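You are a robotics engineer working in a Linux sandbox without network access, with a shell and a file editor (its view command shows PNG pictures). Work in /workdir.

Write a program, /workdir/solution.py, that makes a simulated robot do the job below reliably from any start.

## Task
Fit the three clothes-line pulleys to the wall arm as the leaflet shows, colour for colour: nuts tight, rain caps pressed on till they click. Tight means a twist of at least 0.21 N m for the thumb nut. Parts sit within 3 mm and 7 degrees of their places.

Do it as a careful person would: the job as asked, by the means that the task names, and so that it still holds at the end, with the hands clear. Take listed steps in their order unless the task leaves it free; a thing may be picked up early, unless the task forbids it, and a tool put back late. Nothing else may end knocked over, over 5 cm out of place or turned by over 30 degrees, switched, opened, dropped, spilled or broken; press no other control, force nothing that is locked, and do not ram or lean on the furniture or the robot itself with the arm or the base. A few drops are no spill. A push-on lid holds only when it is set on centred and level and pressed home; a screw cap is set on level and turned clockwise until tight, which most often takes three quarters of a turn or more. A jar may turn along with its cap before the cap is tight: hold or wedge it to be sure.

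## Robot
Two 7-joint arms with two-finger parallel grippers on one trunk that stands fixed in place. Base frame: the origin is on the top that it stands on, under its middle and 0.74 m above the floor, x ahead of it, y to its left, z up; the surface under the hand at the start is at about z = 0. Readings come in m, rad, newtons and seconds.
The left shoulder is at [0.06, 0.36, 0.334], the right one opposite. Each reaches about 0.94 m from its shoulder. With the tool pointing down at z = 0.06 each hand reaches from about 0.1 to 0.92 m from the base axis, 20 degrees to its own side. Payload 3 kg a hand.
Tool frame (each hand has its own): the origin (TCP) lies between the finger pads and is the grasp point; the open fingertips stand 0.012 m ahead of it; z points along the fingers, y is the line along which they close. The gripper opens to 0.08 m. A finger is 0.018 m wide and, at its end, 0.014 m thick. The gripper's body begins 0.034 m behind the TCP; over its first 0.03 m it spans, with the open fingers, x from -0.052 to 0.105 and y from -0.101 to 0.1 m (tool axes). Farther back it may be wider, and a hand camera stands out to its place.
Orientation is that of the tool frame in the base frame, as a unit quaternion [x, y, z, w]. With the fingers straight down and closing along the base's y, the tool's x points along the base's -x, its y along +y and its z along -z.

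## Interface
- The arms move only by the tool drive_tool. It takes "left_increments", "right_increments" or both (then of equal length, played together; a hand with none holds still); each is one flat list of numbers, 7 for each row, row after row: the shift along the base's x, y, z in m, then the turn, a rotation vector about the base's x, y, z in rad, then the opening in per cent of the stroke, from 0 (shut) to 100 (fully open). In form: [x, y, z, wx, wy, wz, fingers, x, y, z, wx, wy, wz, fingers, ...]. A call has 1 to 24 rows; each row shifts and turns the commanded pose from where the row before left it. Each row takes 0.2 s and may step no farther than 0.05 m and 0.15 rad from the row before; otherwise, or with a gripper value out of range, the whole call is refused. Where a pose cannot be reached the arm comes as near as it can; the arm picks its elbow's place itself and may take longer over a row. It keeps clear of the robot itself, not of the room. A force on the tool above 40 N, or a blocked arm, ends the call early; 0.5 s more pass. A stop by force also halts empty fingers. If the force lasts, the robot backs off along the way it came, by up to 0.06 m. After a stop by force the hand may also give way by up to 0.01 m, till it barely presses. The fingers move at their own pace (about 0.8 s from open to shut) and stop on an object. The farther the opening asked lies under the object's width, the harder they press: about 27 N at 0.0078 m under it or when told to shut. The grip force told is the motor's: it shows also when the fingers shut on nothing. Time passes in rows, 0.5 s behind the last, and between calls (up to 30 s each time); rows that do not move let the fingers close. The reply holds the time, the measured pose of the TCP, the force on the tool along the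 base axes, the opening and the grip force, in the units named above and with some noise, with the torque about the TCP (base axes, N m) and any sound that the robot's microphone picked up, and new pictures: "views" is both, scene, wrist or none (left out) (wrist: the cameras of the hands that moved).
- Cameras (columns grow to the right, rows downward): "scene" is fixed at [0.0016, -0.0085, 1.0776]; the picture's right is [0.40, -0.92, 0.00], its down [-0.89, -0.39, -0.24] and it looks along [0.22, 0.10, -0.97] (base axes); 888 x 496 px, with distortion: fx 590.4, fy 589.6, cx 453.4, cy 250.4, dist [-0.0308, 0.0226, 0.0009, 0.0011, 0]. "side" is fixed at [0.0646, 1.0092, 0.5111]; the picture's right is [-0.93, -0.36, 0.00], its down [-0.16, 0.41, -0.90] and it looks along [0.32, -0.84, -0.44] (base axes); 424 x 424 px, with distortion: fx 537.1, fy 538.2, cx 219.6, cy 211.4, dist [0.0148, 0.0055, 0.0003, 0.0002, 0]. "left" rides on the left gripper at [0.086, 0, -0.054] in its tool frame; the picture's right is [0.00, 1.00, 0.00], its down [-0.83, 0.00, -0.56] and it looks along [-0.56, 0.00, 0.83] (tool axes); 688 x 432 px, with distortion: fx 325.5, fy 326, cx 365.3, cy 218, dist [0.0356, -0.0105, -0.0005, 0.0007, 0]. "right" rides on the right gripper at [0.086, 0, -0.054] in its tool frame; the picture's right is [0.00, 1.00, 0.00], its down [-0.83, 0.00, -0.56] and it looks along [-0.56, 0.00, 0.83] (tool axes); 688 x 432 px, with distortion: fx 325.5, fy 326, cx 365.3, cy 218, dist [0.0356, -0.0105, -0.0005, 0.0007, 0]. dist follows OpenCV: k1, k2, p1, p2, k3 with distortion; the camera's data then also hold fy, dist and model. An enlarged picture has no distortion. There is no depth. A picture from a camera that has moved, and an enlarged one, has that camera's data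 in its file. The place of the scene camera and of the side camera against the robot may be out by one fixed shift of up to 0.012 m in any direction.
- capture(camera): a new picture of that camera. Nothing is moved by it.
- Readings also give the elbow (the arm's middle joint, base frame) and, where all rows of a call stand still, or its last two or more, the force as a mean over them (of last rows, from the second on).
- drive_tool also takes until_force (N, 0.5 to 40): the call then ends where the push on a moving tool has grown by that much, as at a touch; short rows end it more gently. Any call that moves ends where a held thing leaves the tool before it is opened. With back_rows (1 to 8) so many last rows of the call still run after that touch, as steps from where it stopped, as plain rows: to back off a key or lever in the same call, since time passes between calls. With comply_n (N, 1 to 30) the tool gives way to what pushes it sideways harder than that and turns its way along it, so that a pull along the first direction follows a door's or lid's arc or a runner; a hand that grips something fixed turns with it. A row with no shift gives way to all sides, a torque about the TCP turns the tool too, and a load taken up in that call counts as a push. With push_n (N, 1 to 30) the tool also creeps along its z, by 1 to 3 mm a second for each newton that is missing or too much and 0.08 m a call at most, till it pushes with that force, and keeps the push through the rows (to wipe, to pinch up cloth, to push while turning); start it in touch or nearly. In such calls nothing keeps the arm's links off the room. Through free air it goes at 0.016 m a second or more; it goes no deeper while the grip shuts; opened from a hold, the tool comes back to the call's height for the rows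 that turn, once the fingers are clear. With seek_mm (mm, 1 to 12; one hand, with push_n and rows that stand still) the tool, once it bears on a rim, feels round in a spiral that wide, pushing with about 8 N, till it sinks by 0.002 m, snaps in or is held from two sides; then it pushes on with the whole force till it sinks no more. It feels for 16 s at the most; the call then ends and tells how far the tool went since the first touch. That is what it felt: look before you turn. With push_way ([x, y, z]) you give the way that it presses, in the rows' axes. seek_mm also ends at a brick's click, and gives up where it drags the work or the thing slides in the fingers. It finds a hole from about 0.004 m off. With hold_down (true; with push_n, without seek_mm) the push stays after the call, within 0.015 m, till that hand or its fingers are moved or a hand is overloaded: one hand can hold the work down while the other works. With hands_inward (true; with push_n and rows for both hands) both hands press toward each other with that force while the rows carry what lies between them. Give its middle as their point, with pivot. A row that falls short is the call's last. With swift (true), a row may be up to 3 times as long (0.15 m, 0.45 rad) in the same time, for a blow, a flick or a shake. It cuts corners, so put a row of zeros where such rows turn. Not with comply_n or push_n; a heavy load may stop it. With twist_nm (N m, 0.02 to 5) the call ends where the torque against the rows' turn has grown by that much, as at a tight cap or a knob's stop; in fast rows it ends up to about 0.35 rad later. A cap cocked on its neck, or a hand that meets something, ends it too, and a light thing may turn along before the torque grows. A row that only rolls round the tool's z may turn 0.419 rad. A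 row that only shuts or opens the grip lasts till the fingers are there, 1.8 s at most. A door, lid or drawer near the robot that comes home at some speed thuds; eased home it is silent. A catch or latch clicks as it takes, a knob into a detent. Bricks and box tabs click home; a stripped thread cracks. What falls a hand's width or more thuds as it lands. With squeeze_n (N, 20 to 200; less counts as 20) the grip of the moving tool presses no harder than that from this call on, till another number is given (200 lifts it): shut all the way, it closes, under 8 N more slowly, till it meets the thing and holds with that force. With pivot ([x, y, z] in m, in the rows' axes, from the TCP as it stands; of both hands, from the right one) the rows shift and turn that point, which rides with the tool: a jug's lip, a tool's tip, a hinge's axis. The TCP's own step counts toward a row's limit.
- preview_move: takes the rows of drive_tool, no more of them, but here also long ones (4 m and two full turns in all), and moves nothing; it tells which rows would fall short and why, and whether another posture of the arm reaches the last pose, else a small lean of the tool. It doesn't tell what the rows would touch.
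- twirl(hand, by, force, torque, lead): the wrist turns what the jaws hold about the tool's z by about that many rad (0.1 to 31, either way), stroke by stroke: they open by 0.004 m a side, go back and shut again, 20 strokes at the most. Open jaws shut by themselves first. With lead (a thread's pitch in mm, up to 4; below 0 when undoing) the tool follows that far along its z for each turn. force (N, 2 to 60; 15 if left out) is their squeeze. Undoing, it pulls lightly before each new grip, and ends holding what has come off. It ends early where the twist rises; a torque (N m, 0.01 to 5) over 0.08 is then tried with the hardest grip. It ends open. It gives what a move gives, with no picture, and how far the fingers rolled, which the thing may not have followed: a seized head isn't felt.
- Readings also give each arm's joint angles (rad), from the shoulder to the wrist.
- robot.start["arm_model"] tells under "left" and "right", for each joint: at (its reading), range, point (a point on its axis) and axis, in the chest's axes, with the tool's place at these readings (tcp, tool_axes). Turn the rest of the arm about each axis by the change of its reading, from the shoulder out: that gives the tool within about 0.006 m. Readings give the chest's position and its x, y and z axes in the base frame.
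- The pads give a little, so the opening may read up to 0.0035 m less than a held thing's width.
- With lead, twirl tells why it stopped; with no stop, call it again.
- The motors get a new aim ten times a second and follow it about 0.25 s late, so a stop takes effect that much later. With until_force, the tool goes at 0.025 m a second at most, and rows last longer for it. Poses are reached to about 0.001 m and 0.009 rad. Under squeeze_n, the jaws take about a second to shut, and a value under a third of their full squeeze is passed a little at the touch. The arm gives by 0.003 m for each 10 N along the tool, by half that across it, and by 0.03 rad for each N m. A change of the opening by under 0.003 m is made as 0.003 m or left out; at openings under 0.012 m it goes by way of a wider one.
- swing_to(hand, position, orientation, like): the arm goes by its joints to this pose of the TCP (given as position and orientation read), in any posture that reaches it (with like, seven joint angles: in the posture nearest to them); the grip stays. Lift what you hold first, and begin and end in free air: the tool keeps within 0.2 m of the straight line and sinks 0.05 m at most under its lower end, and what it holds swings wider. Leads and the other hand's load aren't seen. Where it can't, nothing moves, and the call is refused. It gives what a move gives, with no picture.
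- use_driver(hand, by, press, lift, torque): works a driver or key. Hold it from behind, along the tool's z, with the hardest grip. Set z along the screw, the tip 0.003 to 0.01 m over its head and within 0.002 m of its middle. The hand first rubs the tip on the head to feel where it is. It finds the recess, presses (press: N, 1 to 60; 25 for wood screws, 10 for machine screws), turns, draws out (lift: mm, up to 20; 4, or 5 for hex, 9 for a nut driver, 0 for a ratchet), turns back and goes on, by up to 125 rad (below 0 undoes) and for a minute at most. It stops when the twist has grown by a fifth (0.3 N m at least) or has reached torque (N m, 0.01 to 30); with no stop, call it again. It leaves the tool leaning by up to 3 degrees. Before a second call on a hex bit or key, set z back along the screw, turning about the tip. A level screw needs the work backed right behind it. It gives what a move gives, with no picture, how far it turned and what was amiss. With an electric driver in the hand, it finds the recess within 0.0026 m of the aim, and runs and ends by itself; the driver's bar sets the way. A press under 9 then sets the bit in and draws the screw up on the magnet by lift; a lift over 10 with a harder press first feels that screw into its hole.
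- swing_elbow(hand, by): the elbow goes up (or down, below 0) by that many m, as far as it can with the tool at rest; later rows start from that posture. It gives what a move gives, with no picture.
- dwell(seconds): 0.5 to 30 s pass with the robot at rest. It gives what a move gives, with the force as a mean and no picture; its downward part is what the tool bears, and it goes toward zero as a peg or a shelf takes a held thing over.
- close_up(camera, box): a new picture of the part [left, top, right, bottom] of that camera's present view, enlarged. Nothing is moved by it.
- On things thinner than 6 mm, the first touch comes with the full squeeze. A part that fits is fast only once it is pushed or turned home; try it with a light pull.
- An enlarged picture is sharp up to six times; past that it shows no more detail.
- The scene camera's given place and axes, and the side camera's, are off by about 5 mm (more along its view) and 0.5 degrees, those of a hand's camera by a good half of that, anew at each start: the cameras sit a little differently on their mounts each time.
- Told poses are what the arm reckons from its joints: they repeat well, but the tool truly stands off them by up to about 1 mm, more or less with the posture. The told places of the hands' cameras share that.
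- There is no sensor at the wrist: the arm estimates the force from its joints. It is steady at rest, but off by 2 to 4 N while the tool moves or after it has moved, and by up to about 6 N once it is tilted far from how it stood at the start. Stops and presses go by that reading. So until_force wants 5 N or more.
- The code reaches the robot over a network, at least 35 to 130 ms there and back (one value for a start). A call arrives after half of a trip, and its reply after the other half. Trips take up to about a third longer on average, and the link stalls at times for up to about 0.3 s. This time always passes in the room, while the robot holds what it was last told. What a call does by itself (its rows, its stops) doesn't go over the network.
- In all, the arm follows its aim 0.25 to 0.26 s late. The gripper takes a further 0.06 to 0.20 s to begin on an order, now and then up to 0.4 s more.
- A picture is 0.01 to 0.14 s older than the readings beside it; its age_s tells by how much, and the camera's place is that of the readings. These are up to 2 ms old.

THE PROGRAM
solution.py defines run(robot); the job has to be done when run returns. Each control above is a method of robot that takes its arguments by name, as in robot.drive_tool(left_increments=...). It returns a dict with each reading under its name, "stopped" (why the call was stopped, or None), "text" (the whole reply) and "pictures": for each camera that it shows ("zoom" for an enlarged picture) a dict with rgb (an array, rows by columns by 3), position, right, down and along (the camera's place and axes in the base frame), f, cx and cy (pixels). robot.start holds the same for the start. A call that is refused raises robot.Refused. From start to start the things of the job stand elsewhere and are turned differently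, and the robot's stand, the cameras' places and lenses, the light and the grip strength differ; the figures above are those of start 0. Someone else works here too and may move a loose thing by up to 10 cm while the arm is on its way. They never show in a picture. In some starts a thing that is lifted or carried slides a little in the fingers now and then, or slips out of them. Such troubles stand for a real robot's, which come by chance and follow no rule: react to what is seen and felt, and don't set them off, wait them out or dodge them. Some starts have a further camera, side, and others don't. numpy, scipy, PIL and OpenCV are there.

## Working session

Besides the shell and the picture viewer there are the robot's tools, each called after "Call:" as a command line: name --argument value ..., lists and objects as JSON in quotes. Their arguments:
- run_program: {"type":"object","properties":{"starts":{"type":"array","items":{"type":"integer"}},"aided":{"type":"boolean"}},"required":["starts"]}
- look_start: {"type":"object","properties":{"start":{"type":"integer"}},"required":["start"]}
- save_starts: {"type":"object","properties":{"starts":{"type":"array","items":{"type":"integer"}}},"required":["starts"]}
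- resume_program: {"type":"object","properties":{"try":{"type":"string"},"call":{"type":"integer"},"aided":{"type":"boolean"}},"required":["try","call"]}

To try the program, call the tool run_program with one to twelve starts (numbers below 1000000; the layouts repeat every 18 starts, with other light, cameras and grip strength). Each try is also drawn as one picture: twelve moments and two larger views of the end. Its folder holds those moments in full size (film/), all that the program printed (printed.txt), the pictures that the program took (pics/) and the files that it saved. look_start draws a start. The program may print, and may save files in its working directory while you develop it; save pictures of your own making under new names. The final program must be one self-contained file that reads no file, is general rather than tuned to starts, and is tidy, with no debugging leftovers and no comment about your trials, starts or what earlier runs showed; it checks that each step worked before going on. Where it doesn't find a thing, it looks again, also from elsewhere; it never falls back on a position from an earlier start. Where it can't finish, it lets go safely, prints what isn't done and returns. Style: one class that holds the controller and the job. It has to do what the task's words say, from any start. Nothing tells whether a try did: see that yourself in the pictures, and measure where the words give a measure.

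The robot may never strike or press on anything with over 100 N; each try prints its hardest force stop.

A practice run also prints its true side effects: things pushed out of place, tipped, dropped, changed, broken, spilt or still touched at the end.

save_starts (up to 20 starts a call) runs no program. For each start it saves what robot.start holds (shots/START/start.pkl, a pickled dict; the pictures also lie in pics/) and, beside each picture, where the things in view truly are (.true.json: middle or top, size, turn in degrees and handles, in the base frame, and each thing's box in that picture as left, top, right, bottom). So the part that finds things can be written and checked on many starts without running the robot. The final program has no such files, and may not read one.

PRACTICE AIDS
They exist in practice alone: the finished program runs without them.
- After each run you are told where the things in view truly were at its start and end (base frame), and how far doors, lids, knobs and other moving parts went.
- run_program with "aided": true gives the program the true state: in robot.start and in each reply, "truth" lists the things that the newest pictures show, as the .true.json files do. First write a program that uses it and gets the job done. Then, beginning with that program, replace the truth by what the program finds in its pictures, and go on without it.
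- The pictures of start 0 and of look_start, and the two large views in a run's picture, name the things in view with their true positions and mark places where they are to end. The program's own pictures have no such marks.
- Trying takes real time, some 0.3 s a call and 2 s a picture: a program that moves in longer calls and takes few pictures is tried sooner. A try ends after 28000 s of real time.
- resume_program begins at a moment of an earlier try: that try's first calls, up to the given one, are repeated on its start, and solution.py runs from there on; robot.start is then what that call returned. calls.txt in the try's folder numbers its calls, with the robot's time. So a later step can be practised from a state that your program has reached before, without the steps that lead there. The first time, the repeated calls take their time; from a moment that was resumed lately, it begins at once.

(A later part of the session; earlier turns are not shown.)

```bash
cd /workdir; ls; ls runs | tail -20; wc -l src/*.py dev/*.py; cat dev/build.sh
```

```text
dev
pics
runs
shots
solution.py
src
start0
019_start34
020_start34
021_start34
022_start34
023_start34
024_start34
025_start34
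026_start34
027_start36
027_start37
027_start38
027_start40
027_start41
027_start43
027_start45
027_start46
027_start47
027_start49
027_start50
027_start53
   387 src/a_core.py
    99 src/b_models.py
   102 src/c_arms.py
   576 src/d_job.py
    16 dev/aim.py
    27 dev/e10.py
    25 dev/e11.py
    18 dev/e12.py
    47 dev/e13.py
    10 dev/e14.py
    29 dev/e8.py
    23 dev/e9.py
    66 dev/head.py
    89 dev/hook.py
    42 dev/ik.py
    19 dev/kin.py
    16 dev/lay.py
    16 dev/m.py
    11 dev/mont.py
    14 dev/mont2.py
    14 dev/pk.py
    27 dev/plan2.py
     8 dev/plan3.py
    27 dev/plan_test.py
    38 dev/rp.py
    13 dev/sp.py
    11 dev/t1.py
    14 dev/t10.py
    17 dev/t11.py
    15 dev/t12.py
    12 dev/t13.py
    19 dev/t14.py
    19 dev/t15.py
    19 dev/t16.py
     8 dev/t17.py
    55 dev/t2.py
    54 dev/t3.py
    43 dev/t4.py
    19 dev/t5.py
    10 dev/t6.py
    13 dev/t7.py
    19 dev/t8.py
    18 dev/t9.py
    33 dev/v2.py
    47 dev/vis.py
    26 dev/y.py
  2230 total
#!/bin/bash
# usage: build.sh [final | experiment.py]
cd /workdir
cat src/a_core.py src/b_models.py src/c_arms.py src/d_job.py > solution.py
if [ "$1" != final ]; then cat dev/hook.py $1 >> solution.py; fi
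python3 -c "import solution" && wc -l solution.py
```

```bash
cd /workdir; cat src/d_job.py
```

```text
# ---------------------------------------------------------------- the job

ROOM_FREEDOM = [0.01, 0.01, 4 * MM, 0.004, 0.004, 0.1]
LEVEL_FREEDOM = [4 * MM, 4 * MM, 2 * MM, 1e-4, 1e-4, 0.1]
TIGHT = 0.3  # N m; the leaflet's 0.21 and the play of the reading
LEANS = np.radians([0, 10, 20, 30, 35, 40, 45, 50, -15, -30])
OUTLOOKS = {"left": [(0.32, 0.33), (0.32, 0.12), (0.32, 0.52)], "right": [(0.32, -0.17), (0.32, -0.33), (0.32, 0.0)]}


class Mishap(Exception):
    """Something went wrong that another attempt may put right."""


class Stuck(Exception):
    """The job can't be finished."""


def turns(period):
    return [flat(0, 0, 0, yaw) for yaw in np.arange(0, 2 * np.pi - 0.01, period)]


class PulleyFitter:
    def __init__(self, robot):
        self.robot = robot
        self.readings, self.tool = {}, {}
        self.note(robot.start)
        self.aim = dict(self.tool)
        self.lens = {hand: make_view(robot.start["pictures"][hand]) for hand in SIDE}
        self.mount = {hand: np.eye(4) for hand in SIDE}
        self.opening = {hand: OPEN for hand in SIDE}
        self.working = None
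        self.arm = self.leaflet = self.colours = None
        self.trays, self.loose = [], []
        self.stacks = [[], [], []]  # for each stud, the (kind, height of its foot) of the parts on it

    # ------------------------------------------------------------ moving

    def note(self, reply):
        self.readings.update(reply)
        for hand in SIDE:
            if hand + "_position" in reply:
                self.tool[hand] = frame(reply[hand + "_position"], Rotation.from_quat(reply[hand + "_orientation"]).as_matrix())

    def gap(self, hand):
        return self.readings[hand + "_finger_gap"]

    def force(self, hand):
        return np.array(self.readings[hand + "_contact_force"])

    def rows(self, hand, poses):
        """Increments, in the robot's four decimals, that lead through the poses, and where they end."""
        aim, rows = self.aim[hand], []
        for pose in poses:
            step = np.round([*(pose[:3, 3] - aim[:3, 3]), *rotvec(pose[:3, :3] @ aim[:3, :3].T)], 4)
            aim = frame(aim[:3, 3] + step[:3], turned(step[3:]) @ aim[:3, :3])
            rows += [*step.tolist(), 100 * self.opening[hand] / OPEN]
        return {hand + "_increments": rows}, aim

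    def drive(self, hand, poses, rest=1, **options):
        """Takes the tool through the poses. Gives the reason if it was stopped."""
        poses = poses + (poses[-1:] or [self.aim[hand]]) * rest
        self.clicked = False
        for first in range(0, len(poses), 24):
            rows, aim = self.rows(hand, poses[first:first + 24])
            reply = self.robot.drive_tool(**rows, **options)
            self.note(reply)
            self.clicked |= "snap" in reply["text"]
            give = 2 * MM + 0.4 * MM * np.linalg.norm(self.force(hand))
            astray = apart(aim, self.tool[hand], give, 0.04)
            self.aim[hand] = self.tool[hand] if reply["stopped"] or astray else aim
            if reply["stopped"] or (astray and first + 24 < len(poses)):
                return reply["stopped"] or "the %s arm fell short" % hand
        return None

    def move(self, hand, poses):
        stopped = self.drive(hand, poses)
        if stopped:
            raise Mishap(stopped)

    def move_to(self, hand, goal):
        self.move(hand, straight(self.aim[hand], goal, 0.025))

    def feel_down(self, hand, goal, force, step=2 * MM):
        """Goes straight to the goal, but stops at a touch. Tells whether it did."""
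        return self.drive(hand, straight(self.aim[hand], goal, step), until_force=force) is not None

    def work_down(self, hand, goal, centre, force):
        """Pushes on toward the goal with a twist to and fro about an upright line, which eases a tight fit."""
        poses = straight(self.aim[hand], goal, 0.8 * MM)
        twists = itertools.cycle(0.1 * np.array([1, 2, 1, 0, -1, -2, -1, 0]))
        self.drive(hand, [frame(centre, spin(2, twist)) @ frame(-centre) @ pose for pose, twist in zip(poses, twists)], until_force=force)

    def set_fingers(self, hand, opening, **options):
        self.opening[hand] = min(opening, OPEN)
        self.drive(hand, [], rest=2, **options)

    def route(self, hand, goal):
        """The lowest way to the goal that is clear of things and within the joints' range."""
        start, cloud, options = self.aim[hand], self.cloud(), []
        for z in CLEAR_HEIGHT + np.array([0, 0.04, 0.08, 0.13, 0.2]):
            a, b = raised(start, z), raised(goal, z)
            across = polar_path(hand, a, b)
            margin = min(min(clearance(pose, OPEN, cloud), 0.2 * joint_room(hand, pose)) for pose in across)
            up, down = (straight(p, q, 0.025) if abs(p[2, 3] - q[2, 3]) > MM else [] for p, q in ((start, a), (b, goal)))
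            options.append((margin, up + across + down))
            if margin > 0.012:
                break
        return max(options, key=lambda option: option[0])[1]

    def travel(self, hand, goal):
        if self.working != hand:
            self.park(self.working)
            self.working = hand
        self.move(hand, self.route(hand, goal))

    def park(self, hand):
        if hand:
            self.move(hand, self.route(hand, from_polar(hand, (0.5 * SIDE[hand], 0.39, 0.33, 0, 0.25))))

    def reaches(self, hand, pose):
        """Asks the robot whether it can come down to a pose."""
        poses = self.route(hand, raised(pose)) + [pose]
        rows, _ = self.rows(hand, poses[::-(len(poses) // 24 + 1)][::-1])
        return "fall short" not in self.robot.preview_move(**rows)["text"]

    # ------------------------------------------------------------ what stands on the table

    def assembly(self):
        return join([(WALL_ARM, 0, 0)] + [(kind.shape, x * MM, z) for x, stack in zip(STUDS, self.stacks) for kind, z in stack])

    def on_stud(self, stud, z, arm=None):
        return (self.arm if arm is None else arm) @ flat(STUDS[stud] * MM, 0, z)

    def cloud(self):
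        """Points on everything that the hands must keep off."""
        points = [TRUNK] + [carry(part.pose, part.kind.skin) for part in self.loose] + [carry(tray, TRAY_SKIN) for tray in self.trays]
        if self.leaflet is not None:
            points.append(carry(self.leaflet, SHEET_SKIN))
        if self.arm is not None:
            points.append(carry(self.arm, WALL_ARM_SKIN))
            points += [carry(self.on_stud(stud, z), kind.skin) for stud, stack in enumerate(self.stacks) for kind, z in stack]
        return np.vstack(points)

    def floor_at(self, point):
        inside = (np.all(np.abs(carry(invert(tray), point)[:2]) < TRAY_HALF) for tray in self.trays)
        return TRAY_FLOOR if any(inside) else 0.0

    # ------------------------------------------------------------ looking

    def look(self, hand, points=None):
        """A picture from the hand's camera; with points, an enlarged one that holds them."""
        if points is None:
            picture = self.robot.capture(camera=hand)["pictures"][hand]
        else:
            whole = self.lens[hand]
            whole.pose = self.tool[hand] @ CAMERA @ self.mount[hand]
            pixels, size = project(whole, points), np.array(whole.rgb.shape[1::-1])
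            half = size / 2 * np.clip(((np.ptp(pixels, axis=0) + 20) / size).max(), 0.17, 0.99)
            middle = np.clip((pixels.min(0) + pixels.max(0)) / 2, half, size - half)
            box = [int(edge) for edge in (*(middle - half), *(middle + half))]
            picture = self.robot.close_up(camera=hand, box=box)["pictures"]["zoom"]
        view = make_view(picture, self.mount[hand])
        self.tool[hand] = view.pose @ invert(CAMERA @ self.mount[hand])
        view.screens = [(finger_shapes(self.gap(hand))[1], self.tool[hand])]
        return view

    def go_overhead(self, hand, x, y):
        """Holds the camera high over a place, looking down."""
        poses = [pose_at((x, y, 0.395), CAMERA[:3, 3], 0, lean) for lean in np.radians([34, 42, 50])]
        self.travel(hand, next((pose for pose in poses if joint_room(hand, pose) > 0.1), poses[-1]))

    def spot_arm(self, view):
        poses = [flat(*view.pose[:2, 3]) @ turn for turn in turns(np.radians(2.5))]
        pose, share = locate(self.assembly(), poses, [view], (0.2, 0.27, 0), 4 * MM, ROOM_FREEDOM, keep=6)
        if share > 0.55:
            self.arm = levelled(pose)
        return share > 0.55

    def spot_tray(self, view):
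        poses = [flat(*view.pose[:2, 3]) @ turn for turn in turns(np.radians(3))[:60]]
        pose, share = locate(TRAY, poses, [view], (0.15, 0.24, 0), 4 * MM, ROOM_FREEDOM, keep=6)
        if share < 0.45:
            return None
        self.trays = [tray for tray in self.trays if np.linalg.norm(tray[:2, 3] - pose[:2, 3]) > 0.18] + [levelled(pose)]
        return self.trays[-1]

    def find_arm(self, hand):
        places = [] if self.arm is None else [self.arm[:2, 3]]
        for x, y in places + OUTLOOKS[hand]:
            self.go_overhead(hand, x, y)
            if self.spot_arm(self.look(hand)):
                return
        raise Stuck("the wall arm is not to be seen")

    def read_leaflet(self, hand):
        for aside in (0, 0.06, -0.06, 0.15, -0.15):
            y = (self.arm if self.leaflet is None else self.leaflet)[1, 3] + aside
            self.travel(hand, hand_pose((0.45, y, 0.32), 0, np.radians(-5)))
            poses = [flat(0.52, y, 0, yaw) for yaw in np.radians(np.arange(-24, 25, 1.5))]
            pose, share = locate(LEAFLET, poses, [self.look(hand)], (0.14, 0.25, 0), 4 * MM, ROOM_FREEDOM, keep=6)
            if share > 0.6:
                self.leaflet = levelled(pose)
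                self.colours = read_plan(self.look(hand, carry(pose, PLAN_PANEL[::20, ::20].reshape(-1, 3))), pose)
                if self.colours:
                    return
        raise Stuck("the leaflet can't be read")

    def calibrate(self, hand):
        """Finds how the camera really sits on the hand, from the fingers and the level wall arm."""
        edges, body = finger_shapes(OPEN)
        for stud in (1, 2, 0):
            above = self.on_stud(stud, 0.12)
            poses = [hand_pose(above[:3, 3], yaw_of(above) + turn, lean) for turn in (np.pi / 2, -np.pi / 2) for lean in (0.17, 0.45)]
            self.travel(hand, easiest(hand, poses, OPEN, self.cloud())[1])
            fingers = [carry(self.tool[hand], edges.points[edges.points[:, 1] * side > 0]) for side in SIDE.values()]
            beam = carry(self.on_stud(stud, 0), [(x, 0, z) for x in (-0.075, 0.075) for z in (BEAM_TOP, STUD_TOP)])
            views = [self.look(hand, points) for points in (None, *fingers, beam)]
            tool, screens = self.tool[hand], views[0].screens
            for view in views:
                view.screens = []

            def remount(correction):
                for view in views:
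                    view.pose = correction @ view.pose

            seen, finger_share = locate(edges, [tool], views, [0.012] * 3, 0.8 * MM, [4 * MM] * 3 + [0.008] * 3)
            remount(tool @ invert(seen))
            arms = [self.arm @ flat(0, 0, 0, yaw) for yaw in (0, -0.015, 0.015)]
            arm, arm_share = locate(self.assembly(), arms, views, (0.012, 0.012, 3 * MM), 1.5 * MM, [3 * MM] * 3 + [0.01] * 3, screens)
            if min(finger_share, arm_share) < 0.45:
                self.find_arm(hand)
                continue
            level = turned(np.cross(arm[:3, 2], UP))
            remount(frame(tool[:3, 3] - level @ tool[:3, 3], level))
            seen, _ = fit(edges, tool, views, [MM] * 3 + [1e-5, 1e-5, 0.005], (0.6 * MM, 0.4 * MM, 0.3 * MM))
            remount(tool @ invert(seen))
            self.mount[hand] = invert(tool @ CAMERA) @ views[0].pose
            for view in views:
                view.screens = screens
            return self.measure_arm(views[::3])
        raise Stuck("the %s camera can't make out the wall arm" % hand)

    def measure_arm(self, views, others=()):
        """Where the wall arm is seen in close views."""
        arms = [self.arm @ flat(0, 0, -MM, yaw) for yaw in (0, -0.02, 0.02, -0.045, 0.045)]
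        arm, share = locate(self.assembly(), arms, views, (8 * MM, 8 * MM, 0), 1.2 * MM, LEVEL_FREEDOM, others)
        if share < 0.35:
            raise Mishap("the wall arm is not where it was")
        self.arm = levelled(arm)
        return arm

    def spot_parts(self, view, middle, half):
        """Replaces what is known of the loose parts in an area by what the view shows."""
        def inside(pose, margin):
            return np.all(np.abs(pose[:2, 3] - middle) < np.array(half) - margin)

        self.loose = [part for part in self.loose if not (inside(part.pose, 0.035) and in_sight(view, part.pose[None, :3, 3])[0])]
        seen = []
        for kind in (PULLEY, GUARD, NUT, BUSH, CAP):
            yaws = np.radians(np.arange(0, 180, 5) if kind is GUARD else [0, 10, 20] if kind is NUT else [0])
            poses = [flat(*middle, 2 * MM, yaw) for yaw in yaws]
            for pose, share in candidates(kind.shape, poses, [view], (*half, 0), 1.5 * MM, LEVEL_FREEDOM, keep=10):
                if share > 0.38 and inside(pose, 0.015) and abs(pose[2, 3] - 2 * MM) < 9 * MM:
                    seen.append(Bag(kind=kind, pose=levelled(pose, self.floor_at(pose[:3, 3])), colour=colour_of(view, kind, pose),
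                                    doubtful=share < 0.48))
        for part in sorted(seen, key=lambda part: part.doubtful):
            self.add_part(part)

    def add_part(self, new):
        """Notes a loose part, unless its place is taken."""
        taken = [(part.kind.shape, part.pose) for part in self.loose] + [(self.assembly(), self.arm)]
        points = carry(new.pose, new.kind.skin)
        if all(distance(shape, carry(invert(pose), points)).min() > -MM for shape, pose in taken):
            self.loose.append(new)

    def scan(self, hand, x, y):
        """Looks for the loose parts round a place."""
        self.go_overhead(hand, x, y)
        for middle in np.array([(x - 0.075, y), (x + 0.075, y)]):
            half = (0.115, 0.17)
            corners = [(*(middle + np.multiply(half, signs)), 0.0) for signs in itertools.product((-0.9, 0.9), repeat=2)]
            self.spot_parts(self.look(hand, corners), middle, half)

    def survey(self):
        for hand in SIDE:
            self.move_to(hand, raised(self.tool[hand], 0.34))
        self.park("right")
        self.find_arm("left")
        self.read_leaflet("left")
        for hand in SIDE:
            self.calibrate(hand)
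            for x, y in OUTLOOKS[hand]:
                self.go_overhead(hand, x, y)
                tray = self.spot_tray(self.look(hand))
                if tray is not None:
                    self.scan(hand, *tray[:2, 3])
                    break

    # ------------------------------------------------------------ taking a part

    def hands_for(self, pose):
        return sorted(SIDE, key=lambda hand: np.linalg.norm(pose[:2, 3] - SHOULDER[hand][:2]))

    def plan_put(self, hand, kind, stud, held, cloud):
        poses = [self.on_stud(stud, kind.lowered) @ turn @ invert(held) for turn in turns(kind.period)]
        return easiest(hand, poses, min(OPEN, kind.width + 0.008), cloud)

    def plans(self, part, stud):
        """Ways to take a part to a stud, as (cost, hand, the part's pose in the hand, the grasp)."""
        kind, cloud, plans = part.kind, self.cloud(), []
        for rank, hand in enumerate(self.hands_for(part.pose)):
            for lean in LEANS:
                cost = 3 * rank + 1.2 * abs(lean) + 4 * part.doubtful
                if sum(plan[0] < cost + 0.3 for plan in plans) >= 3:
                    continue
                grip = max(kind.grip, 8.5 * MM * np.cos(lean) + 9 * MM * abs(np.sin(lean)) + 1.5 * MM)
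                held = invert(pose_at(grip * UP, PAD, np.pi / 2, lean))
                poses = [part.pose @ turn @ invert(held) for turn in turns(kind.period)]
                pick_cost, grasp = easiest(hand, poses, min(OPEN, kind.width + 0.012), cloud)
                if pick_cost < np.inf:
                    cost += pick_cost + self.plan_put(hand, kind, stud, held, cloud)[0]
                    plans += [(cost, hand, held, grasp)] if cost < np.inf else []
        return plans

    def choose(self, kind, studs):
        """The easiest way to bring one more part of this kind to one of the studs."""
        options = []
        for part in self.loose:
            fitting = [stud for stud in studs if part.colour in (None, self.colours[stud])]
            if part.kind is kind and fitting:
                options += [(*plan, part, fitting[0]) for plan in self.plans(part, fitting[0])]
        for _, hand, held, grasp, part, stud in sorted(options, key=lambda option: option[0]):
            if self.working != hand:
                self.park(self.working)
                self.working = hand
            if self.reaches(hand, grasp):
                return Bag(hand=hand, held=held, grasp=grasp, part=part, stud=stud)
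        return None

    def pick(self, plan):
        hand, part, kind = plan.hand, plan.part, plan.part.kind
        self.opening[hand] = min(OPEN, kind.width + 0.012)
        self.travel(hand, shifted(plan.grasp, 0.04 * UP))
        expected = plan.grasp @ plan.held
        view = self.look(hand, np.vstack([carry(expected, kind.skin) + shift for shift in lattice((0.012, 0.012, 0), 0.012)]))
        poses = [expected @ flat(0, 0, -MM, yaw) for yaw in ((0, -0.1, 0.1, -0.2, 0.2) if kind in (GUARD, NUT) else (0,))]
        pose, share = locate(kind.shape, poses, [view], (0.012, 0.012, 0), MM, LEVEL_FREEDOM)
        self.loose = [other for other in self.loose if other is not part]
        if share < 0.4 or colour_of(view, kind, pose) != part.colour:
            raise Mishap("the %s is not where it was" % kind.name)
        grasp = levelled(pose, expected[2, 3]) @ invert(plan.held)
        self.move_to(hand, shifted(grasp, 0.025 * UP))
        if self.feel_down(hand, grasp, 8, step=4 * MM):
            if self.tool[hand][2, 3] > grasp[2, 3] + 3 * MM:
                raise Mishap("the fingers met something on their way to the %s" % kind.name)
            self.move_to(hand, shifted(self.tool[hand], MM * UP))
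        self.set_fingers(hand, 0, squeeze_n=30)
        self.check_hold(hand, kind)

    def check_hold(self, hand, kind):
        if not -3.5 * MM < self.gap(hand) - kind.width < 2 * MM:
            raise Mishap("the %s is not between the fingers" % kind.name)

    # ------------------------------------------------------------ putting it on

    def measure_held(self, view, hand, kind, held):
        """The part's pose in the hand: it may have slid or swung between the pads."""
        swings = [frame(PAD) @ frame(axes=spin(1, angle)) @ frame(-PAD) for angle in np.radians(np.arange(-36, 37, 4))]
        rolls = [flat(0, 0, 0, yaw) for yaw in ((0, -0.17, 0.17) if kind is NUT else (0,))]
        freedom = [MM, 3 * MM, 3 * MM, 0.05, 0.01, 0.1 if kind is NUT else 0.02]
        found = []
        for half, tried in ((2 * MM, swings[9:10]), (0.01, swings)):
            poses = [self.tool[hand] @ swing @ held @ roll for swing in tried for roll in rolls]
            found.append(locate(kind.shape, poses, [view], [half] * 3, MM, freedom))
        pose, share = found[1] if found[1][1] > found[0][1] + 0.08 else found[0]
        if share < 0.3:
            raise Mishap("the %s can't be made out in the fingers" % kind.name)
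        return invert(self.tool[hand]) @ pose

    def line_up(self, hand, kind, stud, held):
        """Holds the part just over the stud, by sight. Gives its pose in the hand and the
        hand's pose that would have its foot on the table."""
        hover = STUD_TOP + 0.018
        goal = shifted(self.plan_put(hand, kind, stud, held, self.cloud())[1], (hover - kind.lowered) * UP)
        self.travel(hand, goal)
        for _ in range(5):
            self.check_hold(hand, kind)
            ends = [(x, y, BEAM_TOP) for x in (-0.04, 0.04) for y in (-0.02, 0.02)]
            close = self.look(hand, np.vstack([carry(self.tool[hand] @ held, kind.skin), carry(self.on_stud(stud, 0), ends)]))
            held = self.measure_held(close, hand, kind, held)
            part = self.tool[hand] @ held
            arm = self.measure_arm([self.look(hand), close], [(kind.shape, part)])
            place = self.on_stud(stud, 0, arm)
            yaw = yaw_of(part) + (wrap(yaw_of(place) - yaw_of(part), np.pi) if kind is GUARD else 0)
            axes = spin(2, yaw - yaw_of(part)) @ turned(np.cross(part[:3, 2], UP)) @ part[:3, :3]
            base = frame(place[:3, 3], axes) @ invert(held)
            goal = shifted(base, hover * UP)
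            error = invert(self.tool[hand]) @ goal
            if np.linalg.norm(error[:3, 3]) < 3 * MM and np.linalg.norm(rotvec(error[:3, :3])) < 0.04:
                break
            self.move_to(hand, goal)
        return held, base

    def put(self, plan):
        hand, kind, held = plan.hand, plan.part.kind, plan.held
        for nudge in (0, -1.2, 1.2, -2.2, 2.2):
            held, base = self.line_up(hand, kind, plan.stud, held)
            base = shifted(base, nudge * MM * unit(base[:3, 0] * (1, 1, 0)))
            self.move_to(hand, shifted(base, (STUD_TOP + 4 * MM) * UP))
            self.feel_down(hand, shifted(base, (kind.lowered - 1.5 * MM) * UP), 9)
            self.check_hold(hand, kind)
            foot = self.tool[hand][2, 3] - base[2, 3]
            if foot < (kind.seat + 2.5 * MM if kind is GUARD else STUD_TOP - 2.5 * MM):
                break
        else:
            raise Mishap("the %s won't go onto its stud" % kind.name)
        clicked = self.clicked
        if kind is CAP and not clicked:
            self.feel_down(hand, shifted(base, (kind.seat - 0.008) * UP), 28, step=MM)
            clicked = self.clicked
        self.let_go(hand)
        return clicked

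    def let_go(self, hand):
        """Takes the load off the hand, opens it a little and draws it up."""
        push = self.readings[hand + "_contact_force"][2]
        if push > 5:
            self.drive(hand, [shifted(self.aim[hand], push * 0.3 * MM * UP)])
        self.set_fingers(hand, self.gap(hand) + 0.01)
        self.drive(hand, straight(self.aim[hand], raised(self.aim[hand]), 0.02))

    def height_on_stud(self, hand, kind, stud):
        """How high the foot of a part is seen on a stud; None if it isn't on it."""
        self.set_fingers(hand, OPEN)
        ends = [(x, y, z) for x in (-0.04, 0.04) for y in (-0.03, 0.03) for z in (BEAM_TOP, STUD_TOP)]
        close = self.look(hand, carry(self.on_stud(stud, 0), ends))
        arm = self.measure_arm([self.look(hand), close], [(kind.shape, self.on_stud(stud, kind.lowered))])
        span = (STUD_TOP - kind.mouth - kind.seat) / 2
        poses = [self.on_stud(stud, kind.seat + span, arm) @ flat(0, 0, 0, yaw) for yaw in ((0, 0.17, 0.35) if kind is NUT else (0,))]
        pose, share = locate(kind.shape, poses, [close], (MM, MM, span + 2 * MM), 0.8 * MM,
                             [MM, MM, 3 * MM, 0.01, 0.01, 0.1], [(self.assembly(), arm)])
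        x, y, z = (invert(self.on_stud(stud, 0, arm)) @ pose)[:3, 3]
        return z if share > 0.4 and np.hypot(x, y) < 3 * MM else None

    # ------------------------------------------------------------ making it fast

    def upright_hand(self, stud):
        """The hand for work that wants the fingers straight down over a stud."""
        def room(hand):
            bearing, radius = to_polar(hand, self.on_stud(stud, 0))[:2]
            return joint_room(hand, from_polar(hand, (bearing, radius, CLEAR_HEIGHT, -0.8 * SIDE[hand], 0)))
        return self.working if room(self.working) > 0.15 else max(SIDE, key=room)

    def press(self, kind, stud, force):
        """Presses a part down with the flat fingertips, beside the stud."""
        hand = self.upright_hand(stud)
        gap = 0.0 if kind is CAP else 0.009 if kind is BUSH else 0.024
        top = self.on_stud(stud, kind.seat + kind.skin[:, 2].max())[:3, 3]
        cloud = self.cloud()
        cloud = cloud[np.linalg.norm(cloud[:, :2] - top[:2], axis=1) > 0.03]
        home = easiest(hand, [pose_at(top, (0, 0, 0.012), yaw, 0) for yaw in np.radians(np.arange(0, 360, 15))], gap, cloud)[1]
        self.opening[hand] = gap
        self.travel(hand, raised(home))
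        self.feel_down(hand, shifted(home, -2 * MM * UP), 6, step=4 * MM)
        self.work_down(hand, shifted(home, -0.01 * UP), top, force)
        clicked = self.clicked
        self.drive(hand, straight(self.aim[hand], raised(self.aim[hand]), 0.02))
        return clicked

    def twist_held(self, hand):
        """Turns a nut slowly on by one flat. Gives the twist that it withstood, or 0 if it went along."""
        torques, gaps = [], []
        for _ in range(14):
            self.drive(hand, [self.aim[hand] @ flat(0, 0, 0, 0.045)], rest=0)
            torques.append(self.readings[hand + "_wrist_torque"][2])
            gaps.append(self.gap(hand))
        return np.ptp(torques) if np.ptp(gaps) > 0.3 * MM else 0.0

    def screw_down(self, stud, foot):
        """Turns a nut clockwise, stroke by stroke. Tells whether it got tight."""
        hand, loose = self.upright_hand(stud), NUT.width + 0.012
        bearing, radius = to_polar(hand, self.on_stud(stud, 0))[:2]

        def at(yaw, to_go):
            return from_polar(hand, (bearing, radius, NUT.seat + 0.0165 + max(0, to_go) * PITCH / (2 * np.pi), yaw, 0))

        def roll(start, end, step, to_go, lead):
            yaws = np.linspace(start, end, int(abs(end - start) / step) + 2)
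            self.move(hand, [at(yaw, to_go + lead * (yaw - start)) for yaw in yaws])

        cloud = self.cloud()
        yaws = np.arange(-2.6, 2.61, 0.1) - 0.8 * SIDE[hand]
        usable = np.array([joint_room(hand, at(yaw, 0)) > 0.12 and clearance(at(yaw, 0), loose, cloud) > 2 * MM for yaw in yaws])
        yaws = max(np.split(yaws[usable], np.flatnonzero(np.diff(np.flatnonzero(usable)) > 1) + 1), key=len)
        if len(yaws) < 10:
            raise Stuck("there is no room to turn the thumb nut")
        first, stroke = yaws[-1], yaws[-1] - yaws[0]
        to_go, tight = (foot - NUT.seat) / PITCH * 2 * np.pi, False
        self.opening[hand] = loose
        self.travel(hand, raised(at(first, to_go)))
        self.feel_down(hand, at(first, to_go), 8, step=4 * MM)
        while not tight and to_go > -9:
            self.set_fingers(hand, 0, squeeze_n=30)
            self.check_hold(hand, NUT)
            turn = min(stroke - 0.7, max(to_go + 1.5, 2.5)) if to_go < stroke else stroke
            roll(first, first - turn, 0.26, to_go, 1)
            to_go -= turn
            tight = to_go < 0 and self.twist_held(hand) > TIGHT
            self.set_fingers(hand, loose)
            if not tight:
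                roll(to_polar(hand, self.aim[hand])[3], first, 0.38, to_go, 0)
        self.drive(hand, straight(self.aim[hand], raised(self.aim[hand]), 0.02))
        return tight

    def make_fast(self, kind, stud, fast):
        """Gets a part that was let go on a stud all the way home. Tells whether it is on the stud."""
        for attempt in range(5):
            foot = self.height_on_stud(self.working, kind, stud)
            if foot is None:
                return False
            if fast and foot < kind.seat + 1.5 * MM:
                self.stacks[stud].append((kind, kind.seat))
                return True
            if kind is NUT:
                fast = self.screw_down(stud, foot)
            else:
                fast = self.press(kind, stud, 35) or fast or attempt > 0
        raise Stuck("the %s won't go home" % kind.name)

    # ------------------------------------------------------------ the steps

    def search_for(self, kind):
        for hand in SIDE:
            for x, y in OUTLOOKS[hand]:
                self.scan(hand, x, y)

    def do_step(self, kind):
        for _ in range(12):
            studs = [stud for stud, stack in enumerate(self.stacks) if len(stack) == STEPS.index(kind)]
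            if not studs:
                return
            plan = self.choose(kind, studs)
            if plan is None:
                self.search_for(kind)
                plan = self.choose(kind, studs)
            if plan is None:
                raise Stuck("no %s can be found and reached" % kind.name)
            try:
                self.pick(plan)
                clicked = self.put(plan)
            except Mishap as mishap:
                print(mishap)
                self.let_go(plan.hand)
                self.opening[plan.hand] = OPEN
                self.scan(plan.hand, *plan.part.pose[:2, 3])
                continue
            if not self.make_fast(kind, plan.stud, clicked or kind not in (NUT, CAP)):
                self.search_for(kind)
        raise Stuck("too many attempts with the %ss" % kind.name)

    def run(self):
        try:
            self.survey()
            for kind in STEPS:
                self.do_step(kind)
            print("All three pulleys are fitted.")
        except (Stuck, Mishap, self.robot.Refused) as reason:
            print("Not finished:", reason)
            self.let_go(self.working)
        self.park(self.working)


def run(robot):
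    PulleyFitter(robot).run()
```

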